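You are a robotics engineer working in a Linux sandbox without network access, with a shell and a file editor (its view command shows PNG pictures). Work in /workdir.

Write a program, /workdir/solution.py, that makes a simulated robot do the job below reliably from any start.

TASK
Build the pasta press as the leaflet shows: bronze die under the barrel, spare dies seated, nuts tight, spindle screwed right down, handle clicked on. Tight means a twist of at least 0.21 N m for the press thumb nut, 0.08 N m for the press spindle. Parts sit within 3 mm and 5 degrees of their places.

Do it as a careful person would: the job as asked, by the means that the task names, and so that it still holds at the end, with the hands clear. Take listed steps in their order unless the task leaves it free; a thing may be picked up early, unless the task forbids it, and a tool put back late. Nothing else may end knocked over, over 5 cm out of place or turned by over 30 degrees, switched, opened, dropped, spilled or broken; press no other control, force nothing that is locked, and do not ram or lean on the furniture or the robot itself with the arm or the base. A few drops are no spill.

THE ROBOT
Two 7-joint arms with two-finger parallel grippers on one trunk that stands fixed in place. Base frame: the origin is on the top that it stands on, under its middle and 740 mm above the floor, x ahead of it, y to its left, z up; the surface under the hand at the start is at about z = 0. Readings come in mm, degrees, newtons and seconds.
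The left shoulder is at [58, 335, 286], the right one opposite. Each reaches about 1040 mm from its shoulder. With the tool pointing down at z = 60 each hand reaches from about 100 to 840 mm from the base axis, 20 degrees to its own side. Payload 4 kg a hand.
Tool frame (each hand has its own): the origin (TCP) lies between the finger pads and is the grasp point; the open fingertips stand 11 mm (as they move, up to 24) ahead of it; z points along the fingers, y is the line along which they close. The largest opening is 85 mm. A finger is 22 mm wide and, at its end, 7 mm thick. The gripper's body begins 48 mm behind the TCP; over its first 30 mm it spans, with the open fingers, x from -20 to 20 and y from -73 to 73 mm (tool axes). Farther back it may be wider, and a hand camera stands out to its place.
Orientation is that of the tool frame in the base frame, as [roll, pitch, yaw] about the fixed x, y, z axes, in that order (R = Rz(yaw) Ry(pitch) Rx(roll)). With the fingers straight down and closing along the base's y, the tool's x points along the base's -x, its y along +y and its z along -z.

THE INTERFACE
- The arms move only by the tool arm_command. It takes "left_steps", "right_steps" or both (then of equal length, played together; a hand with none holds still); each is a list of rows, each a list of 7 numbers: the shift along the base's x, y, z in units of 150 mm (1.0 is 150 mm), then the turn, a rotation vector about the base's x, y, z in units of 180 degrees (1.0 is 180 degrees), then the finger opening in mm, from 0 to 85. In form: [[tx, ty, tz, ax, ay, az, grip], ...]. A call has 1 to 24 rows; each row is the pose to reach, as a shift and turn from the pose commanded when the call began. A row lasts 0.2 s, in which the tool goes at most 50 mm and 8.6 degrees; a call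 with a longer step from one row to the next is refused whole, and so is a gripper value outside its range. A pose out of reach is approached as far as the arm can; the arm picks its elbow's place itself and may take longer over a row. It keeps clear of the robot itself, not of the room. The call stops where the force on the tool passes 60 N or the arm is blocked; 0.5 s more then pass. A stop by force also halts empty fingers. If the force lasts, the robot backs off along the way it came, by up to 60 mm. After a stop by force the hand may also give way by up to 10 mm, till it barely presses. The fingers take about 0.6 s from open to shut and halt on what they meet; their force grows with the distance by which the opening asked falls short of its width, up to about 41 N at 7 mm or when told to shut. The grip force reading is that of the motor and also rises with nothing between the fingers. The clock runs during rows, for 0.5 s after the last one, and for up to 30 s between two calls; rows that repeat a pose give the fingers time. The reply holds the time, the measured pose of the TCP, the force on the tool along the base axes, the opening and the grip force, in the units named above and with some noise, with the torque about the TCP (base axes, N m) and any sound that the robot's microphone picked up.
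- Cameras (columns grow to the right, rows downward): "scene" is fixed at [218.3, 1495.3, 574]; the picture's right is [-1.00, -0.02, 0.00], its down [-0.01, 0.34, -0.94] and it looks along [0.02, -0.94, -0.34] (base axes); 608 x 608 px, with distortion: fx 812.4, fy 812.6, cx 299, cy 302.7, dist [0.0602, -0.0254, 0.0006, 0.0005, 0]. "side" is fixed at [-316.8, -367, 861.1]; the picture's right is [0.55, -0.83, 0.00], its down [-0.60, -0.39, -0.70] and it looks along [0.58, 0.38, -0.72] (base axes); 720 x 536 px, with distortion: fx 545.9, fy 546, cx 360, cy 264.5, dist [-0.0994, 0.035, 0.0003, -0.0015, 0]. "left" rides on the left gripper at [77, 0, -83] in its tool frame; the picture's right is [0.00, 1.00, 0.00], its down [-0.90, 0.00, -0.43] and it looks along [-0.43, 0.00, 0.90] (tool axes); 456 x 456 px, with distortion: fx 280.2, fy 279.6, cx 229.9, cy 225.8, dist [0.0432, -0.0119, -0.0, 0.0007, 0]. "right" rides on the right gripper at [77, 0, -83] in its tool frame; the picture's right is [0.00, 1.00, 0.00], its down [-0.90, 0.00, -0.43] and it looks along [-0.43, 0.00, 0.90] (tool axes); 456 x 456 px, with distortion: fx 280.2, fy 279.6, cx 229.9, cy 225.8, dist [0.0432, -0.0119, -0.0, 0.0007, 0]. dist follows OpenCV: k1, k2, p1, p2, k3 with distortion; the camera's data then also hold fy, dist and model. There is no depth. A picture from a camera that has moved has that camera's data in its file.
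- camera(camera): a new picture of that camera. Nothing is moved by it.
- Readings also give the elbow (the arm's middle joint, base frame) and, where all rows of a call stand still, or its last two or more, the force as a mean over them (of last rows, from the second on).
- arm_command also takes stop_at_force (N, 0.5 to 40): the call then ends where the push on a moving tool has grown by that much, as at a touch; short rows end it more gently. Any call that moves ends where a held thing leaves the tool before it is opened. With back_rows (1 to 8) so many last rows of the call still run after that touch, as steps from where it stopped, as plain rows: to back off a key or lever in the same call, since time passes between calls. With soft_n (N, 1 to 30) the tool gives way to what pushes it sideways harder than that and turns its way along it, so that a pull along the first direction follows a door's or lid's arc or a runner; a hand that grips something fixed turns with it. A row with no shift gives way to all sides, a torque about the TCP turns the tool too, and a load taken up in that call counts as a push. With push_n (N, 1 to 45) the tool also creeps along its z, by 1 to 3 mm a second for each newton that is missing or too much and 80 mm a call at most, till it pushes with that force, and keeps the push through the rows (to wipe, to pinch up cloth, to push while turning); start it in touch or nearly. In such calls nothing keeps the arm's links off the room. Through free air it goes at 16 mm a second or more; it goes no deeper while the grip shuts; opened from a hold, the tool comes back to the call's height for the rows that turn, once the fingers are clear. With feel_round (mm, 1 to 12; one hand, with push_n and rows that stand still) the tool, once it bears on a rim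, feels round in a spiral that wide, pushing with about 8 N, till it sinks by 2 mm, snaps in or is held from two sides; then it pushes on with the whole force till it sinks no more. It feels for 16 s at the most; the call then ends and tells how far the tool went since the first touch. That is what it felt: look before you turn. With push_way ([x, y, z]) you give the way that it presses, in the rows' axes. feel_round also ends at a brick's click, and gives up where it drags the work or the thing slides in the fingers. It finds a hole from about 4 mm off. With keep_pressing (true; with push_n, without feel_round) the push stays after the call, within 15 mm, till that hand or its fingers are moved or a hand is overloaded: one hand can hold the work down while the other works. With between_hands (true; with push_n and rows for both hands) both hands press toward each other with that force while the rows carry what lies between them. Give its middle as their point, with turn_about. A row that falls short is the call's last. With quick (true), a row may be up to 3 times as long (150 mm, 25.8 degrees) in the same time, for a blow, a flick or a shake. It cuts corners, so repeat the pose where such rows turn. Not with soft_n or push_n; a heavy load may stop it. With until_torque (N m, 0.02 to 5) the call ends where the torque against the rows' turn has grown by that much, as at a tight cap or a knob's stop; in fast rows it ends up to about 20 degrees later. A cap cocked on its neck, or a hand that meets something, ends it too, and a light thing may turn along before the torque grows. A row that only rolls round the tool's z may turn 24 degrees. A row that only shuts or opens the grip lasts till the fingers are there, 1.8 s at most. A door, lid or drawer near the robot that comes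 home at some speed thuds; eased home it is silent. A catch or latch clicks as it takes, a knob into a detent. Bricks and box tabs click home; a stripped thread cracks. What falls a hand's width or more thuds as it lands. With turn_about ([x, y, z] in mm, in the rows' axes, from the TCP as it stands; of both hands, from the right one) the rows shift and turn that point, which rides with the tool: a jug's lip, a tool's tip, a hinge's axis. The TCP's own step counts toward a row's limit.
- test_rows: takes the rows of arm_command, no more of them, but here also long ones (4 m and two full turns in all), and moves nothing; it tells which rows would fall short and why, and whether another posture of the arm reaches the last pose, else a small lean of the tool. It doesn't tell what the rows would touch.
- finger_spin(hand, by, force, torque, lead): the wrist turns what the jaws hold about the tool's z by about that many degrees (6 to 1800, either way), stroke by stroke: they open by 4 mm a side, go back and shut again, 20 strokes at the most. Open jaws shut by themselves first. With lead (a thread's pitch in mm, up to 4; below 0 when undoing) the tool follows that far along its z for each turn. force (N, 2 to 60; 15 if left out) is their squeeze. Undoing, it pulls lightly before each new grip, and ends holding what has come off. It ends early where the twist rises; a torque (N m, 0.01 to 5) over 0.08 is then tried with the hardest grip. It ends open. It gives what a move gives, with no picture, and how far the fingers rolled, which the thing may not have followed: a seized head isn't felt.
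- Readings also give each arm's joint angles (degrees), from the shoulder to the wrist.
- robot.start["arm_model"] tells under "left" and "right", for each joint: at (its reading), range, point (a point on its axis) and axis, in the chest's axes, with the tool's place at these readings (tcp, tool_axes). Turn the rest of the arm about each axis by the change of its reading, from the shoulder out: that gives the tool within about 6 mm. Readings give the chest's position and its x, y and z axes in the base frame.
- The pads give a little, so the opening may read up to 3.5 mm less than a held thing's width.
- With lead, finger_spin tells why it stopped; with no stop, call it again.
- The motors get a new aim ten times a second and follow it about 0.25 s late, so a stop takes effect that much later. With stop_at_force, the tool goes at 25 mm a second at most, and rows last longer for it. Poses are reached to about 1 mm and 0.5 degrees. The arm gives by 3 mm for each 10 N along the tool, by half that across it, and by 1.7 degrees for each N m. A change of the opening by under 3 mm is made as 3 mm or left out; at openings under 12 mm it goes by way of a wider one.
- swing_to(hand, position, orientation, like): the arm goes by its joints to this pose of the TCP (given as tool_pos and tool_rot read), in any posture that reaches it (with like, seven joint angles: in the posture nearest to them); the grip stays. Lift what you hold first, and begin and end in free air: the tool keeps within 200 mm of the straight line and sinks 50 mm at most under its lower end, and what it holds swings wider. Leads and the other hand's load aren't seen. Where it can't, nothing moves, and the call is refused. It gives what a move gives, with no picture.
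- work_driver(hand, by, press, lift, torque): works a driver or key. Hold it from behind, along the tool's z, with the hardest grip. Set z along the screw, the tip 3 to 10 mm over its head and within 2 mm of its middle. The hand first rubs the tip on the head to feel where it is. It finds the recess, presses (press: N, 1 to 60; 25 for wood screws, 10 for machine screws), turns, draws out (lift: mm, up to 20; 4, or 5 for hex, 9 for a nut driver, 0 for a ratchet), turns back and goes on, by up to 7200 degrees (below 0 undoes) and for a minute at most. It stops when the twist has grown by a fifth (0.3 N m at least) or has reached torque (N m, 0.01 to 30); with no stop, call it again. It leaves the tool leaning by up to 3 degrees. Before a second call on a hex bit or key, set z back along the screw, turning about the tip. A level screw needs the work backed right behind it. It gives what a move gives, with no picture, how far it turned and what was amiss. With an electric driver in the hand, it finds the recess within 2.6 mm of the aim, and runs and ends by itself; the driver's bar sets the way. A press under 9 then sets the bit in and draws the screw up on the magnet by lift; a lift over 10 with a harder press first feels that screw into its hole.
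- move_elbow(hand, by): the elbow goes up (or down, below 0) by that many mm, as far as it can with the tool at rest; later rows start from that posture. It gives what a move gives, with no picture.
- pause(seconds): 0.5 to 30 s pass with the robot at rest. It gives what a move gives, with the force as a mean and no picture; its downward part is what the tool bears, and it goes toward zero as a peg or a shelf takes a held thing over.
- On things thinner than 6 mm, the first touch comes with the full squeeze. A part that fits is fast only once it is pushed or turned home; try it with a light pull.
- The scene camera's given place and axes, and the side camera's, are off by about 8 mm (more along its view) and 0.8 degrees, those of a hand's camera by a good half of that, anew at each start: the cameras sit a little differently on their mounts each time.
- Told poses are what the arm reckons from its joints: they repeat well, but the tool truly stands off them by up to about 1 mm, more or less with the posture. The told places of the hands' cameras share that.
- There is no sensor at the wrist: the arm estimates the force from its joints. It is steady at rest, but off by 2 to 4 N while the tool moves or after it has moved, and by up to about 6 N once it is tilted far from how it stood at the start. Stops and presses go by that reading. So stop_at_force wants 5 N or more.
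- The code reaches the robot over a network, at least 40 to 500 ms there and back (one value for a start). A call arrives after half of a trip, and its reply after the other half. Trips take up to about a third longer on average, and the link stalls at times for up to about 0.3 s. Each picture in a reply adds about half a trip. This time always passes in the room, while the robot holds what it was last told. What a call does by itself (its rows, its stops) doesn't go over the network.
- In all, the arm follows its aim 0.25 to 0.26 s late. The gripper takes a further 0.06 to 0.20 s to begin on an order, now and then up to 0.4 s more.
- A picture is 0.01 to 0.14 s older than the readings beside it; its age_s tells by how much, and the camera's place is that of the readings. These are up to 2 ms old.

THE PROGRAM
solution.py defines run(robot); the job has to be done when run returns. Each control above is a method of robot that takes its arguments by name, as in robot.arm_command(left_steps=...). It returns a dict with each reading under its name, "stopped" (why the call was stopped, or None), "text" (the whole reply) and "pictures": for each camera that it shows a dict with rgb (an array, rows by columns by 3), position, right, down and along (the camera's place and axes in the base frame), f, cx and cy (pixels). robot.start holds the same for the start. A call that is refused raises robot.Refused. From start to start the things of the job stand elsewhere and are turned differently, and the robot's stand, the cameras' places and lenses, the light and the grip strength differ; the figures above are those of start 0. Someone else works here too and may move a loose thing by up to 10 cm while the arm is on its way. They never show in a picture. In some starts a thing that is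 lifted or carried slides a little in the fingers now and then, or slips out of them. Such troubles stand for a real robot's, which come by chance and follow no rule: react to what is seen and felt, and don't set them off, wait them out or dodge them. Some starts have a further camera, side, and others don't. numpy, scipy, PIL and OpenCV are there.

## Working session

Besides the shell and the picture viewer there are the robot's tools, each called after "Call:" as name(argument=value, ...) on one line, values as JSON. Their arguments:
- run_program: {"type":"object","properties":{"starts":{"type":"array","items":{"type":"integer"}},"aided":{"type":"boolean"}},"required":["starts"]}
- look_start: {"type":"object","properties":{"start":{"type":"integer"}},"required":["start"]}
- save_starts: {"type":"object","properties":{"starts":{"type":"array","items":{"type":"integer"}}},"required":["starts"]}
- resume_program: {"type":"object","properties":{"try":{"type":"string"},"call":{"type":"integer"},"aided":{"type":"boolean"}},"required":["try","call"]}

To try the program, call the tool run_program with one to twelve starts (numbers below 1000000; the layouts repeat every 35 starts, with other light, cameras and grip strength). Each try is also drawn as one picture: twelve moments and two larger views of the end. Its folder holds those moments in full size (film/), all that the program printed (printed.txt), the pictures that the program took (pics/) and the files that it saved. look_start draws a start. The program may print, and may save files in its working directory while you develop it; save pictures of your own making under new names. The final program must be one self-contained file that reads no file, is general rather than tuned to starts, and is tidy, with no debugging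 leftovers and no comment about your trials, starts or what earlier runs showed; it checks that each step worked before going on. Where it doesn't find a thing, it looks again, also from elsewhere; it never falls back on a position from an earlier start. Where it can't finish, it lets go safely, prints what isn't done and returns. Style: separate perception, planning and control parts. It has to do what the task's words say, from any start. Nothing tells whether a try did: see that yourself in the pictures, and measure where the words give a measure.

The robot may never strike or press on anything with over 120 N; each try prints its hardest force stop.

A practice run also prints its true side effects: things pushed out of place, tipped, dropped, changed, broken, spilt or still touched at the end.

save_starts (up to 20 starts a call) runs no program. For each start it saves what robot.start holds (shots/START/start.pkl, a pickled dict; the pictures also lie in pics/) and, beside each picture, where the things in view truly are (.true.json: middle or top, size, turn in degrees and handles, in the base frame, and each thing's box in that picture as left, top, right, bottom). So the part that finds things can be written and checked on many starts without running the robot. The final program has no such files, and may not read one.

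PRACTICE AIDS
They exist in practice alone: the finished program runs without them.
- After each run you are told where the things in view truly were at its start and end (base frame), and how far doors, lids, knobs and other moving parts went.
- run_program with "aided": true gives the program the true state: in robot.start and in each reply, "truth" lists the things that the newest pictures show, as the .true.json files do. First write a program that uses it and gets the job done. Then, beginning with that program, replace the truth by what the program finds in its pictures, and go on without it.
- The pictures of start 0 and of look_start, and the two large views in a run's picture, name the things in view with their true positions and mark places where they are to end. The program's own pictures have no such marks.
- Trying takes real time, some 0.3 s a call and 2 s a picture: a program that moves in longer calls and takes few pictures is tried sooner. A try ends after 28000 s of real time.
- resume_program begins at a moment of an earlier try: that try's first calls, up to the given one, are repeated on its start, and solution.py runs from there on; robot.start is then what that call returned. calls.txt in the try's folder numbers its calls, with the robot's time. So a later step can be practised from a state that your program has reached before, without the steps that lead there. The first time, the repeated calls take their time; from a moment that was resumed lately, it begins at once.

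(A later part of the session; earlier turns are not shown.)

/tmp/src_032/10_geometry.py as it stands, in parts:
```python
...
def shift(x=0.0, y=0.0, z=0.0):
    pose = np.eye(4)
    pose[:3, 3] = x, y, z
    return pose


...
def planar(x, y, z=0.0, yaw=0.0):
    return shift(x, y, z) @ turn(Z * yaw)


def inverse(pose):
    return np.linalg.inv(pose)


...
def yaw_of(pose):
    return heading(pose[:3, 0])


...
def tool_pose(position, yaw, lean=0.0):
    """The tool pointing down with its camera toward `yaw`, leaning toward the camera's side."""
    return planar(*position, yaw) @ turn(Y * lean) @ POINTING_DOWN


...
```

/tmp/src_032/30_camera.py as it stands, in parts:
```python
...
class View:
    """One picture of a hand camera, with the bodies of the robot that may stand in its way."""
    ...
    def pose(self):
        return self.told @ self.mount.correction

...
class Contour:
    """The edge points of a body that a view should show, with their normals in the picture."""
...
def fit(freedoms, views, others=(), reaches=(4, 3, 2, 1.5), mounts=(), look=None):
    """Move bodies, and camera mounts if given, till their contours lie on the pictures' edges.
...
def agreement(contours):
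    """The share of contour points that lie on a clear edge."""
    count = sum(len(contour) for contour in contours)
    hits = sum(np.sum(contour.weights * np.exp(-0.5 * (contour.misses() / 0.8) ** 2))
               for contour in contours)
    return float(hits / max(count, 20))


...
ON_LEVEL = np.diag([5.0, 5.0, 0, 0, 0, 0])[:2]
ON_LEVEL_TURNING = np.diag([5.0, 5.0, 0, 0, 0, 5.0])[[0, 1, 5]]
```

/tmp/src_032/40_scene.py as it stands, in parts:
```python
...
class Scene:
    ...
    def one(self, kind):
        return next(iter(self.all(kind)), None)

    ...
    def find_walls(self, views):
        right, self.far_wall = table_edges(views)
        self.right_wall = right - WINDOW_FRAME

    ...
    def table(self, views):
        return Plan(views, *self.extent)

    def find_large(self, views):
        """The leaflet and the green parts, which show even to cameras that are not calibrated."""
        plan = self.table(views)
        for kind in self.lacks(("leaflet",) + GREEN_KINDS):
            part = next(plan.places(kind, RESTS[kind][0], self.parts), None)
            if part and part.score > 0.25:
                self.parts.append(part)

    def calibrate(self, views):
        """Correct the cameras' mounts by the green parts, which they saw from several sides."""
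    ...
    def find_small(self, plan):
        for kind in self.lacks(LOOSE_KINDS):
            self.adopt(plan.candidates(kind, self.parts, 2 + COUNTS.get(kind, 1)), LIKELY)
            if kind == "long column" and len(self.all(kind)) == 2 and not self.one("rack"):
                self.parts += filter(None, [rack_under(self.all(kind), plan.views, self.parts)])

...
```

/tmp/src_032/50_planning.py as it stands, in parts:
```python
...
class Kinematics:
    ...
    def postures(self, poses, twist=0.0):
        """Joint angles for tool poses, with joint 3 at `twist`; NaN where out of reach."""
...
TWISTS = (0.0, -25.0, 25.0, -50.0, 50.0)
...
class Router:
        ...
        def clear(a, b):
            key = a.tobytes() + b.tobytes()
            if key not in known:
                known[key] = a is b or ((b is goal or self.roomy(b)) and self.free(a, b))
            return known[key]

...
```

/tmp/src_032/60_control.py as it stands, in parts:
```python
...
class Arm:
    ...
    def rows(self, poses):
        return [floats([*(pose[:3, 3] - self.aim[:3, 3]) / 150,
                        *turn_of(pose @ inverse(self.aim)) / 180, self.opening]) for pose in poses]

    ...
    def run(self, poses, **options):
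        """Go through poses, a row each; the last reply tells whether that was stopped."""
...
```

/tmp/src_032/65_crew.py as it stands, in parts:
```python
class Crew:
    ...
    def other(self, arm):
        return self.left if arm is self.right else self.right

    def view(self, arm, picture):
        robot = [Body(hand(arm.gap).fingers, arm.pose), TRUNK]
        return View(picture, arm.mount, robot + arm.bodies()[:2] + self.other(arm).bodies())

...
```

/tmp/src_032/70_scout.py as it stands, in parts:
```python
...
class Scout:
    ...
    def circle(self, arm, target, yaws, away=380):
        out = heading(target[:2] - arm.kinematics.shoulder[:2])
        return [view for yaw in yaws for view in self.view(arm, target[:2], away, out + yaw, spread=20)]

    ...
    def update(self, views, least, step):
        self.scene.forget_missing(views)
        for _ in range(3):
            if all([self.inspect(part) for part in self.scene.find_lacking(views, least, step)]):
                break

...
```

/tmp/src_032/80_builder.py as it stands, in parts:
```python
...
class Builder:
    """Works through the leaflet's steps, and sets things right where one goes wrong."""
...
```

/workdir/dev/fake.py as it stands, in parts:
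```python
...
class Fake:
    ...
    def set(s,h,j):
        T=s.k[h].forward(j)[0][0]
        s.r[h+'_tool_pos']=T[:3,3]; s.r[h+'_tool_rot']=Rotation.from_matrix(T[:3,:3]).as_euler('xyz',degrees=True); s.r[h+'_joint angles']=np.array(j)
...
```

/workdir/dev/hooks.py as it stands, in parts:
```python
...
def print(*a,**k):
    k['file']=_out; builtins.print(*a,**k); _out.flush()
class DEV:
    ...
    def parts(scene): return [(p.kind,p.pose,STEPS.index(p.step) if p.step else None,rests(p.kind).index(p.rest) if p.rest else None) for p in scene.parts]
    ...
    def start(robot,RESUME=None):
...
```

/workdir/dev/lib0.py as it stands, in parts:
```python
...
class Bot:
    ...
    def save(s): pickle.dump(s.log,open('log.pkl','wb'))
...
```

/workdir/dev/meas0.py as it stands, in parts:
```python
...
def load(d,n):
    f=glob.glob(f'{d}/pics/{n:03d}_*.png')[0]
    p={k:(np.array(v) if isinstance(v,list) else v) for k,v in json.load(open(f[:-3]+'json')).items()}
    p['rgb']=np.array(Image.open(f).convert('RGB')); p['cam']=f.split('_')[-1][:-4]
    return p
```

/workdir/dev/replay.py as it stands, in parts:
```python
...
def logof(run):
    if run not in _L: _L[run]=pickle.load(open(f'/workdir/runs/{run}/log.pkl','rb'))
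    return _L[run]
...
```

```bash
cd /workdir && cat > dev/ends.py <<'EOF'
# first and last film frames of runs, blended in colour channels, to show what has moved
import sys,glob,numpy as np
from PIL import Image,ImageDraw
runs=sorted(r for p in sys.argv[1:] for r in glob.glob('/workdir/runs/'+p+'*'))
n=7; w,h=228,365
W=Image.new('RGB',(n*w,h*((len(runs)+n-1)//n)))
for i,r in enumerate(runs):
    fs=sorted(glob.glob(r+'/film/*.png'))
    if not fs: continue
    a,b=(np.array(Image.open(f).convert('L')).astype(float) for f in (fs[0],fs[-1]))
    cols=np.where(a.mean(0)>3)[0]; rows=np.where(a.mean(1)>3)[0]
    im=(255*(np.dstack([a,b,b])/255)**.6).astype(np.uint8)[rows[0]:rows[-1],cols[0]:cols[-1]]
    im=Image.fromarray(im).resize((w,h)); ImageDraw.Draw(im).text((3,3),r.split('/')[-1],fill=(255,255,0)); W.paste(im,(i%n*w,i//n*h))
W.save('/workdir/view/a.png')
EOF
python3 dev/ends.py 030 031 032; sed -n 120,274p src/50_planning.py
```

```text
LIMB_ROOM = 12.0
MARGIN = 20.0           # that the hand and its load keep on their way
TWISTS = (0.0, -25.0, 25.0, -50.0, 50.0)
WINDOW_FRAME = 12.0     # how far the window's frame stands out from the right wall


def viewpoint(camera, target, distance_, yaw, lean):
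    """The tool pose from which its camera has the target in the clear part of its picture."""
    sight = carry(camera, unit(np.array([0, -0.25, 1])) * distance_)
    return tool_pose(target, yaw, lean) @ shift(*-sight)


def straight(start, end, step=12.0, angle=5.0):
    """Poses on the straight way from one pose to another, without the first."""
    count = int(max(1, np.ceil(distance(start, end) / step), np.ceil(angle_between(start, end) / angle)))
    vector, offset = turn_of(end @ inverse(start)), end[:3, 3] - start[:3, 3]
    return [moved(turned_about(start, vector * i / count, start[:3, 3]), offset * i / count)
            for i in range(1, count + 1)]


class Obstacles:
    """Everything that one arm has to keep clear of, as points and as bounding planes."""

    def __init__(self, scene, robot_points, own_foot, without=()):
        others = np.concatenate([body.points for body in scene.bodies if body not in without]
                                + [robot_points])
        self.cloud = np.concatenate([others, own_foot])
        self.tall = others[others[:, 2] > 90]
        self.right_wall, self.far_wall = scene.right_wall, scene.far_wall

    def clearance(self, shape, pose, enough):
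        """The gap between a shape and the nearest obstacle, counted up to `enough`."""
        middle = carry(pose, shape.middle)
        near = self.cloud[np.sum((self.cloud - middle) ** 2, axis=1) < (shape.radius + enough) ** 2]
        near = carry(inverse(pose), near)
        near = near[((near > shape.low - enough) & (near < shape.high + enough)).all(axis=1)]
        gap = shape.distance(near).min() if len(near) else enough
        hull = carry(pose, shape.hull)
        return min(gap, enough, hull[:, 1].min() - self.right_wall, self.far_wall - hull[:, 0].max())

    def limb_clearance(self, balls):
        balls = balls.reshape(-1, 3)
        wall = self.right_wall + WINDOW_FRAME * (balls[:, 0] < 300)
        gap = min((balls[:, 1] - wall).min(), self.far_wall - balls[:, 0].max(), balls[:, 2].min())
        return min(gap, spatial.distance.cdist(balls, self.tall).min()) - LIMB_RADIUS


class Router:
    """Finds ways for one arm, with its hand and load, among obstacles."""

    def __init__(self, kinematics, obstacles, opening, load=None):
        self.kinematics, self.obstacles = kinematics, obstacles
        self.shapes = [(hand(opening).whole, np.eye(4))] + ([load] if load else [])

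    def clearance(self, tool, enough):
        return min(self.obstacles.clearance(shape, tool @ grip, enough) for shape, grip in self.shapes)

    def height(self, tool):
        return min(carry(tool @ grip, shape.hull)[:, 2].min() for shape, grip in self.shapes)

    def stances(self, tools, room):
        """For each tool pose with so much room: its index and a posture that reaches it."""
        twists = [self.kinematics.postures(tools, twist) for twist in TWISTS]
        for index, tool in enumerate(tools):
            postures = [option[index] for option in twists if not np.isnan(option[index, 0])]
            if postures and self.clearance(tool, room) >= room:
                for posture in postures:
                    if self.obstacles.limb_clearance(self.kinematics.limbs(posture)[1]) > LIMB_ROOM:
                        yield index, posture
                        break

    def free(self, start, end):
        """Whether a swing between two postures is clear; near its ends less room will do."""
        ends = self.kinematics.forward([start, end])[0]
        count = 2 + int(max(np.abs(end - start).max() / 4, distance(*ends) / 15))
        tools, balls = self.kinematics.limbs(np.linspace(start, end, count))
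        chord = unit(ends[1, :3, 3] - ends[0, :3, 3])
        stray = np.linalg.norm(np.cross(tools[:, :3, 3] - ends[0, :3, 3], chord), axis=1)
        if stray.max() > 150 or tools[:, 2, 3].min() < ends[:, 2, 3].min() - 35:
            return False
        end_gaps = [self.obstacles.limb_clearance(balls[i]) for i in (0, -1)]
        if self.obstacles.limb_clearance(balls) < min(LIMB_ROOM, min(end_gaps)) - 5:
            return False
        end_gaps = [min(self.clearance(end, MARGIN), self.height(end)) for end in ends]
        for i in np.argsort(np.abs(np.arange(count) - count / 2)):
            need = min([MARGIN] + [gap - 1.5 + 0.15 * distance(tools[i], end)
                                   for gap, end in zip(end_gaps, ends)])
            if self.height(tools[i]) < need or self.clearance(tools[i], MARGIN) < need:
                return False
        return True

    def roomy(self, joints):
        (tool,), balls = self.kinematics.limbs(joints)
        return self.obstacles.limb_clearance(balls) > LIMB_ROOM and \
            min(self.height(tool), self.clearance(tool, MARGIN)) >= MARGIN

    def lifted(self, joints, height):
        """The posture with the tool raised to a height, and drawn in or out if it has to be."""
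        tool = self.kinematics.forward(joints)[0][0]
        if tool[2, 3] > height - 20:
            return joints
        outward = unit((tool[:3, 3] - self.kinematics.shoulder) * [1, 1, 0])
        options = self.kinematics.postures(
            [moved(tool, outward * out + Z * (height - tool[2, 3])) for out in (0, -50, 60, -110, 130)],
            joints[2])
        for option in options:
            if np.abs(option - joints).max() < 100 and \
                    self.obstacles.limb_clearance(self.kinematics.limbs(option)[1]) > LIMB_ROOM:
                return option
        return None

    def exits(self, joints):
        """Roomy postures to which the arm can swing from a tight spot, the tool kept as it points."""
        tool = self.kinematics.forward(joints)[0][0]
        poses = [moved(tool, carry(turn(Z * angle), (out, 0, up)))
                 for out, up in ((110, 60), (70, 15), (160, 120), (170, 30)) for angle in range(0, 360, 30)]
        options = [option for option in self.kinematics.postures(poses, joints[2])
                   if np.abs(option - joints).max() < 70 and self.roomy(option)]
        options.sort(key=lambda option: -self.clearance(self.kinematics.forward(option)[0][0], 70))
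        return list(itertools.islice((option for option in options if self.free(joints, option)), 2))

    def ways(self, start, goal):
        """Ways to try between two postures, the simplest first."""
        yield [start, goal]
        for height in (200, 290, 370, 450):
            a, b, c = (self.lifted(posture, height) for posture in (start, goal, (start + goal) / 2))
            for way in ([a], [b], [c], [a, b], [a, c, b]):
                if all(posture is not None for posture in way):
                    yield [start] + way + [goal]

    def detours(self, start, goal):
        ends = list(itertools.product([start] + self.exits(start), [goal] + self.exits(goal)))
        for a, b in ends[1:]:
            for way in self.ways(a, b):
                yield [start] + way + [goal]
        random = np.random.default_rng(0)
        for a, b in itertools.islice(itertools.cycle(ends), 90):
            c, d = (self.lifted(end, random.uniform(150, 450)) for end in (a, b))
            middle = (a + b) / 2 + random.normal(0, [20, 15, 0, 20, 25, 20, 50])
            if c is not None and d is not None and self.kinematics.allows(middle):
                yield [start, a, c, middle, d, b, goal]

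    def routes(self, start, goal):
        """Lists of postures to swing through from start to goal."""
        known = {}

        def clear(a, b):
            key = a.tobytes() + b.tobytes()
            if key not in known:
                known[key] = a is b or ((b is goal or self.roomy(b)) and self.free(a, b))
            return known[key]

        for way in itertools.chain(self.ways(start, goal), self.detours(start, goal)):
            if all(clear(a, b) for a, b in zip(way, way[1:])):
                yield [b for a, b in zip(way, way[1:]) if a is not b]
```

View /workdir/view/a.png

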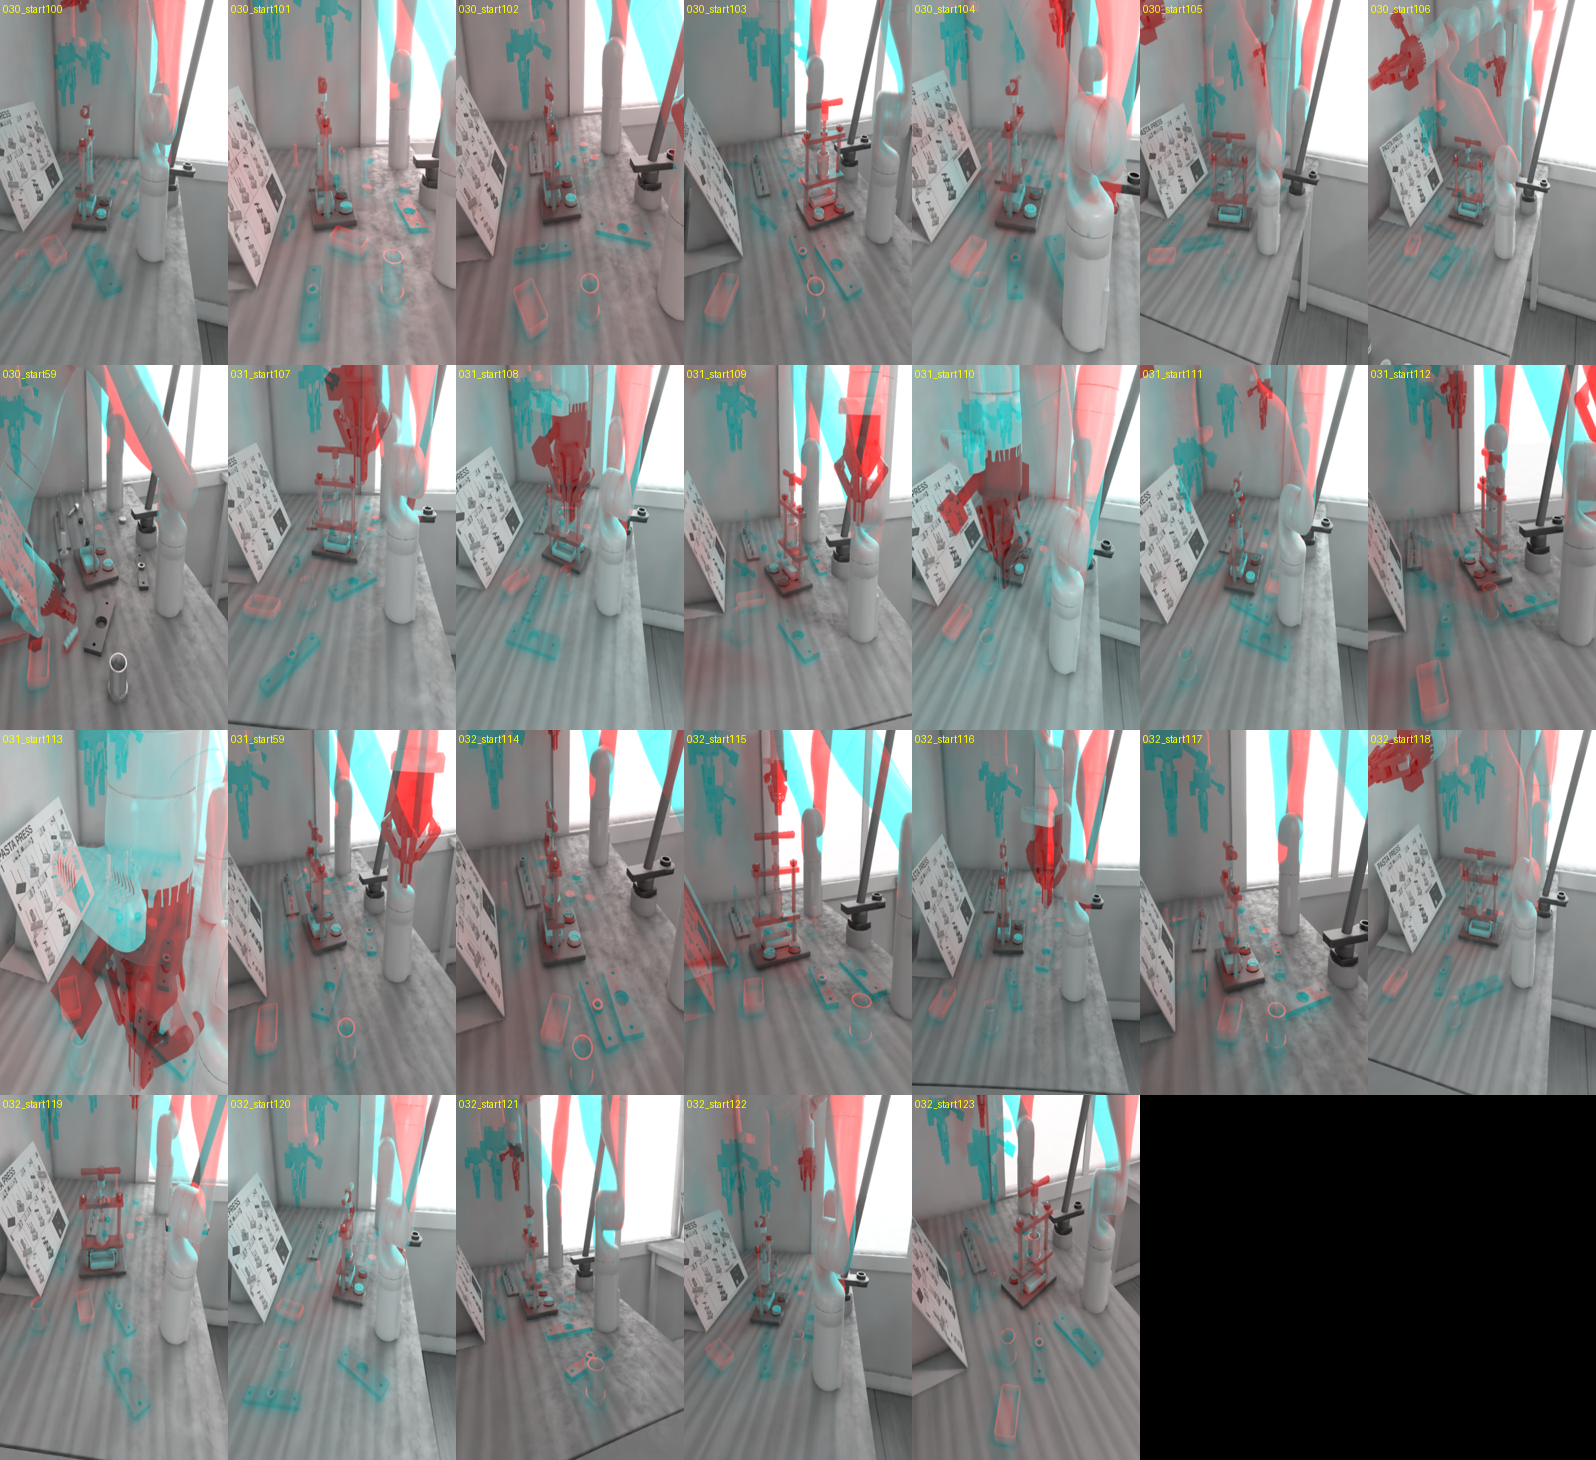

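```bash
cd /workdir && cat dev/fake.py; cat dev/hooks.py; cat dev/run_a.py dev/run_s.py
```

```text
# a kinematic stand-in for the robot, for dry runs of planning code
class Fake:
    class Refused(Exception): pass
    def __init__(s,n):
        s.start=start_of(n); s.r=dict(s.start); s.r['text']=''; s.r['stopped']=None; s.k={h:kin_of(s.start,h) for h in('left','right')}; s.log=[]
    def set(s,h,j):
        T=s.k[h].forward(j)[0][0]
        s.r[h+'_tool_pos']=T[:3,3]; s.r[h+'_tool_rot']=Rotation.from_matrix(T[:3,:3]).as_euler('xyz',degrees=True); s.r[h+'_joint angles']=np.array(j)
    def swing_to(s,hand,position,orientation,like):
        s.log.append(('swing',hand,np.round(position),np.round(like))); s.set(hand,like); return dict(s.r)
    def camera(s,camera): return dict(s.r)
    def pause(s,seconds): return dict(s.r)
    def arm_command(s,left_steps=None,right_steps=None,**o):
        for h,rows in(('left',left_steps),('right',right_steps)):
            if rows:
                T=pose_from_reading(s.r[h+'_tool_pos'],s.r[h+'_tool_rot'])
                P=[moved(turned_about(T,np.array(r[3:6])*180,T[:3,3]),np.array(r[:3])*150) for r in rows]
                path=s.k[h].follow(s.r[h+'_joint angles'],P)
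                if path is None: print('FAKE: falls short',h)
                else: s.set(h,path[-1])
                s.r[h+'_finger_gap']=rows[-1][6]
        return dict(s.r)
import pickle, time, traceback, os, base64, zlib
import builtins
_out=open('dev.txt','w')
def print(*a,**k):
    k['file']=_out; builtins.print(*a,**k); _out.flush()
class DEV:
    NAMES={'pasta press base':'base','catch dish':'dish','short press column':'short column','long press column':'long column','press barrel':'barrel','press piston':'piston','press bridge':'bridge','press thumb nut':'nut','press spindle':'spindle','press handle':'handle'}
    truth=[]; n=0; calls=0; log=[]; settles=[]; crew=None
    @staticmethod
    def snap(crew,arm,view):
        r=crew.link.readings; DEV.truth=r.get('truth') or []; DEV.n+=1
        if isinstance(DEV.truth,dict): DEV.truth=DEV.truth.get('things',[])
        DEV.log.append(dict(n=DEV.n,call=DEV.calls,hand=arm.name,picture=r['pictures'][arm.name],truth=DEV.truth,hold=(arm.hold.pose,arm.hold.error,arm.hold.quality) if arm.hold else None,held=crew.scene.parts.index(arm.part) if arm.part else None,
            readings={k:v for k,v in r.items() if k not in('pictures','text','truth','arm_model')},parts=DEV.parts(crew.scene),mount=(arm.mount.correction,arm.mount.wood)))
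    @staticmethod
    def parts(scene): return [(p.kind,p.pose,STEPS.index(p.step) if p.step else None,rests(p.kind).index(p.rest) if p.rest else None) for p in scene.parts]
    @staticmethod
    def error(part):
        T=[t for t in DEV.truth if DEV.NAMES.get(t['name'],t['name'])==part.kind]
        if not T: return ''
        t=min(T,key=lambda t:np.linalg.norm(part.middle-t['centre']))
        s='err'+str(np.round(part.middle-t['centre'],1))
        if part.kind in BARS+('base',): s+=' yaw%.1f'%(wrap(2*(yaw_of(part.pose)-t['yaw']))/2)
        if t['tilt']: s+=' tilt%s'%t['tilt']
        return s
    @staticmethod
    def draw(v,bodies,scale=2):
        im=cv2.resize(v.image.clip(0,255).astype(np.uint8),None,fx=scale,fy=scale,interpolation=cv2.INTER_CUBIC)
        bodies=list(bodies)+[p for p in DEV.crew.scene.all('base') if len(bodies)>1 and p not in bodies]
        for b in bodies:
            c=Contour(b,v,[o for o in bodies if o is not b])
            for p in c.pixels if len(c) else []:
                q=((p+.5)*scale-.5).round().astype(int); im[q[1]:q[1]+2,q[0]:q[0]+2]=(255,0,255)
        cv2.imwrite('ov%03d.jpg'%DEV.n,im[...,::-1])
    @staticmethod
    def start(robot,RESUME=None):
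        call=Link.call
        def counted(self,control,**a):
            try: r=call(self,control,**a)
            except Refusal as e:
                print('    REFUSED',control,e,{k:np.round(v,1).tolist() for k,v in a.items() if k in('like','position')},self.readings.get(a.get('hand','')+'_joint angles')); raise
            DEV.calls+=1
            if r.get('stopped') and ('stop_at_force' not in a or 'left the' in r['stopped']): print('    STOP',DEV.calls,control,r['stopped'][:120].replace('the commanded pose is now the measured one',''))
            for l in r['text'].split('\n'):
                if not l.startswith(('time_s','left_','right_','chest','stopped','truth')) and 'joints allow' not in l and not l.startswith(('fingers rolled','strokes')) and control!='camera' and l.strip(): print('    TEXT',l[:300])
            return r
        Link.call=counted
        if RESUME:
            S=pickle.loads(zlib.decompress(base64.b64decode(RESUME)))
            now=dict(robot.start); robot.start={**S['start'],**{k:v for k,v in now.items() if k!='pictures'}}
            for p in robot.start['pictures'].values(): p['rgb']=np.full((456,456,3),100,np.uint8)
        b=Builder(robot); DEV.crew=b.crew
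        if RESUME:
            DEV.calls,DEV.n=S['calls'],S['n']; b.scene.right_wall,b.scene.far_wall=S['walls']
            for k,pose,fitted,rest in S['parts']:
                p=Part(k,pose); p.step=None if fitted is None else STEPS[fitted]; p.rest=None if rest is None else rests(k)[rest]; b.scene.parts.append(p)
            for a in b.crew.arms: a.mount.correction,a.mount.wood,a.home,a.camera=S[a.name]
            b.crew.working={a for a in b.crew.arms if a.name in S['working']}
        return b,(S['step'] if RESUME else None)
    @staticmethod
    def save(b,step):
        st={k:v for k,v in b.crew.link.robot.start.items() if k not in('text','truth')}
        st['pictures']={h:{k:v for k,v in st['pictures'][h].items() if k!='rgb'} for h in('left','right')}
        S=dict(start=st,calls=DEV.calls,n=DEV.n,step=step,walls=(b.scene.right_wall,b.scene.far_wall),parts=DEV.parts(b.scene),working=[a.name for a in b.crew.working])
        for a in b.crew.arms: S[a.name]=(a.mount.correction,a.mount.wood,a.home,a.camera)
        pickle.dump(S,open('state%02d.pkl'%step,'wb'))
    @staticmethod
    def end(robot):
        builtins.print(''.join(open('dev.txt').readlines()[-1:])[:200])
        pickle.dump(dict(log=DEV.log,start=robot.start),open('log.pkl','wb'))
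def run(robot):
    b,first=DEV.start(robot,RESUME)
    try:
        try:
            if first is None: b.build()
            else:
                b.done=STEPS[:first]
                for i in range(first,min(LAST+1,len(STEPS))):
                    DEV.save(b,i); b.persist(STEPS[i]); b.done.append(STEPS[i])
        except Trouble as t: print('Stopped:',t)
        b.finish()
    except Exception: traceback.print_exc(file=_out); traceback.print_exc(file=__import__('sys').stdout)
    finally: DEV.end(robot)
def run(robot):
    b,first=DEV.start(robot,RESUME)
    try:
        b.scout.survey(); DEV.save(b,0)
        for p in b.scene.parts: print(p.kind,p.middle.round(1),round(yaw_of(p.pose),1),p.rest and rests(p.kind).index(p.rest),round(float(p.score),2))
        print('surveyed')
    except Exception: traceback.print_exc(file=_out); traceback.print_exc(file=__import__('sys').stdout)
    finally: DEV.end(robot)
```

Call:
save_starts(starts=[100,101,102,103,104,105,106,114,115,116,117,118,119,120,121,122,123])

```text
shots/100: start.pkl, pics/000_scene.true.json, pics/000_right.true.json, pics/000_left.true.json, pics/000_side.true.json
shots/101: start.pkl, pics/000_scene.true.json, pics/000_right.true.json, pics/000_left.true.json, pics/000_side.true.json
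shots/102: start.pkl, pics/000_scene.true.json, pics/000_right.true.json, pics/000_left.true.json, pics/000_side.true.json
shots/103: start.pkl, pics/000_scene.true.json, pics/000_right.true.json, pics/000_left.true.json, pics/000_side.true.json
shots/104: start.pkl, pics/000_scene.true.json, pics/000_right.true.json, pics/000_left.true.json, pics/000_side.true.json
shots/105: start.pkl, pics/000_scene.true.json, pics/000_right.true.json, pics/000_left.true.json, pics/000_side.true.json
shots/106: start.pkl, pics/000_scene.true.json, pics/000_right.true.json, pics/000_left.true.json, pics/000_side.true.json
shots/114: start.pkl, pics/000_scene.true.json, pics/000_right.true.json, pics/000_left.true.json, pics/000_side.true.json
shots/115: start.pkl, pics/000_scene.true.json, pics/000_right.true.json, pics/000_left.true.json, pics/000_side.true.json
shots/116: start.pkl, pics/000_scene.true.json, pics/000_right.true.json, pics/000_left.true.json, pics/000_side.true.json
shots/117: start.pkl, pics/000_scene.true.json, pics/000_right.true.json, pics/000_left.true.json, pics/000_side.true.json
shots/118: start.pkl, pics/000_scene.true.json, pics/000_right.true.json, pics/000_left.true.json, pics/000_side.true.json
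shots/119: start.pkl, pics/000_scene.true.json, pics/000_right.true.json, pics/000_left.true.json, pics/000_side.true.json
shots/120: start.pkl, pics/000_scene.true.json, pics/000_right.true.json, pics/000_left.true.json, pics/000_side.true.json
shots/121: start.pkl, pics/000_scene.true.json, pics/000_right.true.json, pics/000_left.true.json, pics/000_side.true.json
shots/122: start.pkl, pics/000_scene.true.json, pics/000_right.true.json, pics/000_left.true.json, pics/000_side.true.json
shots/123: start.pkl, pics/000_scene.true.json, pics/000_right.true.json, pics/000_left.true.json, pics/000_side.true.json
```

```bash
cd /workdir && cat > dev/surv2.py <<'EOF'
# replay of the survey from the pics/ of a final-build run (joints by inverse kinematics)
exec(open('/workdir/dev/replay.py').read())
import json,io,contextlib
DEV.error=staticmethod(lambda p:''); DEV.snap=DEV.draw=staticmethod(lambda *a:None)
def pics_of(run):
    return sorted([f for f in glob.glob(f'/workdir/runs/{run}/pics/*.png') if '/000_' not in f],key=lambda f:int(f.split('/')[-1].split('_')[0]))
def view_of(b,f):
    arm=getattr(b.crew,f[:-4].split('_')[-1]); P=json.load(open(f[:-4]+'.json')); P['rgb']=np.array(Image.open(f).convert('RGB'))
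    tool=View(P,arm.mount,[]).told@inverse(arm.camera); fk=b.crew.link.robot
    for tw in TWISTS:
        j=arm.kinematics.postures([tool],tw)[0]
        if not np.isnan(j[0]): fk.set(arm.name,j); break
    o=b.crew.other(arm); side=1 if o.name=='left' else -1
    fk.set(o.name,o.kinematics.postures([shift(*o.kinematics.shoulder[:2])@planar(0,0,685,side*60)@shift(230)@tool_pose(-355*Z,0)])[0])
    b.crew.link.readings.update(fk.r); v=b.crew.view(arm,P); v.tool=tool; v.file=f; return v
def survey(run,small=False):
    s=int(run.split('start')[1]); b=Builder(Fake(s)); crew,sc=b.crew,b.scene; DEV.crew=crew
    views=[crew.view(a,crew.link.robot.start['pictures'][a.name]) for a in crew.arms]+[view_of(b,f) for f in pics_of(run)[:16]]
    sc.find_walls(views[:10]); sc.find_large(views[:10]); L=sc.one('leaflet'); p0=L and L.pose
    sc.calibrate(views)
    if small: sc.find_small(sc.table(views))
    q=L and agreement(fit({L:0*ON_LEVEL},views,sc.parts,(2,)))
    print(run,'walls',sc.right_wall,sc.far_wall,L and (p0[:2,3].round(),round(yaw_of(p0),1),'->',L.pose[:2,3].round(),round(yaw_of(L.pose),1),'score %.2f q %.2f'%(L.score,q)),flush=True)
    return b,views
if __name__=='__main__':
    from multiprocessing import Pool
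    def f(r): survey(r)
    with Pool(2,maxtasksperchild=1) as P: P.map(f,sys.argv[1:],1)
EOF
time python3 dev/surv2.py $(ls runs | grep ^032)
```

```text
032_start114 walls -597.0 780.0 (array([567.,  32.]), 0.0, '->', array([567.,  34.]), 0.0, 'score 0.73 q 0.73')
032_start115 walls -697.0 770.0 (array([561., -66.]), 0.0, '->', array([568., -64.]), -0.0, 'score 0.50 q 0.69')
032_start117 walls -792.0 775.0 (array([ 563., -159.]), 0.0, '->', array([ 567., -159.]), 0.1, 'score 0.63 q 0.70')
032_start116 walls -587.0 775.0 (array([535.,  88.]), -2.0, '->', array([535.,  86.]), -1.3, 'score 0.64 q 0.77')
032_start119 walls -592.0 775.0 (array([571.,  61.]), -2.0, '->', array([571.,  60.]), -0.5, 'score 0.51 q 0.67')
032_start118 walls -497.0 785.0 (array([571., 144.]), 0.0, '->', array([571., 143.]), 0.4, 'score 0.52 q 0.73')
032_start120 walls -492.0 770.0 (array([547., 163.]), 2.0, '->', array([554., 162.]), 1.6, 'score 0.38 q 0.70')
032_start121 walls -537.0 720.0 (array([519.,  64.]), -2.0, '->', array([518.,  59.]), 0.1, 'score 0.49 q 0.55')
032_start122 walls -592.0 775.0 (array([575.,  43.]), -2.0, '->', array([573.,  34.]), 0.0, 'score 0.48 q 0.78')
032_start123 walls -492.0 780.0 (array([565., 133.]), 0.0, '->', array([568., 137.]), -0.0, 'score 0.59 q 0.71')
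real	0m56.830s
user	1m44.860s
sys	0m3.295s
```

```bash
cd /workdir && cat > dev/t38.py <<'EOF'
exec(open('/workdir/dev/surv2.py').read().split("if __name__==")[0])
def logged(run):
    L=logof(run); S=pickle.load(open(f'/workdir/runs/{run}/state00.pkl','rb'))
    f=Fake.__new__(Fake); f.start=dict(L['start']); f.r=dict(f.start); b=Builder(f); crew,sc=b.crew,b.scene; DEV.crew=crew
    views=[crew.view(a,L['start']['pictures'][a.name]) for a in crew.arms]
    for e in [e for e in L['log'] if e['n']<=S['n']]:
        crew.link.readings.update(e['readings']); views.append(crew.view(getattr(crew,e['hand']),e['picture']))
    _L.clear(); sc.find_walls(views[:10]); sc.find_large(views[:10]); sc.calibrate(views); return b,views
def any_survey(run):
    with contextlib.redirect_stdout(io.StringIO()): return (logged if os.path.exists(f'/workdir/runs/{run}/log.pkl') else survey)(run)
def f(run):
    b,views=any_survey(run); sc=b.scene; L=sc.one('leaflet'); p0=L.pose; R=[]
    for d in range(-75,76,15):
        L.pose=p0@shift(y=d); q=agreement(fit({L:ON_LEVEL_TURNING},views,sc.parts,(8,5,3))); R.append((round(q,2),round((inverse(p0)@L.pose)[1,3])))
    print(run,'now',R[5],'best',max(R),'second',max([r for r in R if abs(r[1]-max(R)[1])>4]),flush=True)
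if __name__=='__main__':
    from multiprocessing import Pool
    with Pool(2,maxtasksperchild=1) as P: P.map(f,sys.argv[1:],1)
EOF
time python3 dev/t38.py $(ls runs | grep -E "^(032|031|028|030_start1)")
```

```text
028_start61 now (0.66, 0) best (0.66, 0) second (0.63, 10)
028_start59 now (0.65, 0) best (0.65, 0) second (0.62, 12)
028_start63 now (0.73, 0) best (0.73, 0) second (0.72, -7)
028_start62 now (0.76, -3) best (0.76, -3) second (0.73, 36)
028_start64 now (0.75, 0) best (0.75, 40) second (0.75, 0)
028_start65 now (0.5, 0) best (0.56, 26) second (0.54, 18)
028_start67 now (0.72, 1) best (0.72, 1) second (0.7, 11)
028_start66 now (0.49, -3) best (0.55, -16) second (0.52, 25)
028_start68 now (0.69, 0) best (0.69, 0) second (0.61, 5)
028_start69 now (0.75, -1) best (0.75, -1) second (0.72, 7)
030_start101 now (0.7, 1) best (0.7, 1) second (0.65, 13)
030_start100 now (0.65, 1) best (0.65, 1) second (0.58, -14)
030_start102 now (0.77, -2) best (0.77, -2) second (0.76, 7)
030_start103 now (0.74, 0) best (0.74, 0) second (0.65, -12)
030_start104 now (0.68, -1) best (0.68, -1) second (0.67, 7)
030_start105 now (0.75, 0) best (0.75, 0) second (0.72, -7)
030_start106 now (0.76, 0) best (0.76, 0) second (0.72, 5)
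031_start107 now (0.59, 1) best (0.59, 5) second (0.53, 38)
031_start108 now (0.74, 2) best (0.74, 7) second (0.74, 2)
031_start109 now (0.72, 0) best (0.72, 0) second (0.67, -11)
031_start110 now (0.75, -1) best (0.75, -1) second (0.72, 38)
031_start111 now (0.73, 0) best (0.73, 10) second (0.73, 0)
031_start112 now (0.67, 1) best (0.67, 1) second (0.63, 8)
031_start113 now (0.58, -1) best (0.58, -1) second (0.58, -10)
031_start59 now (0.65, 0) best (0.65, 0) second (0.63, 11)
032_start114 now (0.72, 0) best (0.72, 41) second (0.72, 11)
032_start115 now (0.69, 2) best (0.73, 14) second (0.72, 23)
032_start116 now (0.77, 0) best (0.77, 0) second (0.75, 8)
032_start117 now (0.7, 0) best (0.7, 0) second (0.67, -9)
032_start118 now (0.73, 0) best (0.73, 0) second (0.7, -8)
032_start119 now (0.66, 1) best (0.69, 9) second (0.66, 1)
032_start120 now (0.7, -2) best (0.7, 4) second (0.7, -2)
032_start121 now (0.55, 0) best (0.55, 0) second (0.51, -11)
032_start122 now (0.78, 0) best (0.78, 0) second (0.7, 35)
032_start123 now (0.73, 3) best (0.74, 5) second (0.66, 39)
real	3m44.111s
user	7m9.677s
sys	0m11.661s
```

```bash
cd /workdir && cat > dev/t39.py <<'EOF'
exec(open('/workdir/dev/t38.py').read().split("def f(run)")[0])
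b,views=any_survey(sys.argv[1]); L=b.scene.one('leaflet')
V=sorted(views,key=lambda v:-len(Contour(L,v,b.scene.parts)))[:8]
ims=[]
for v in V:
    im=v.image.clip(0,255).astype(np.uint8).copy()
    for p in Contour(L,v,b.scene.parts[1:]).pixels: cv2.circle(im,tuple(p.round().astype(int)),1,(255,0,255),-1)
    ims.append(im)
Image.fromarray(np.vstack([np.hstack(ims[:4]),np.hstack(ims[4:])])).save('/workdir/view/a.png')
EOF
sed -i 's/-len(Contour(L,v,b.scene.parts))/-len(Contour(L,v,b.scene.parts[1:]))/' dev/t39.py; python3 dev/t39.py 032_start115
```

```text
(no output)
```

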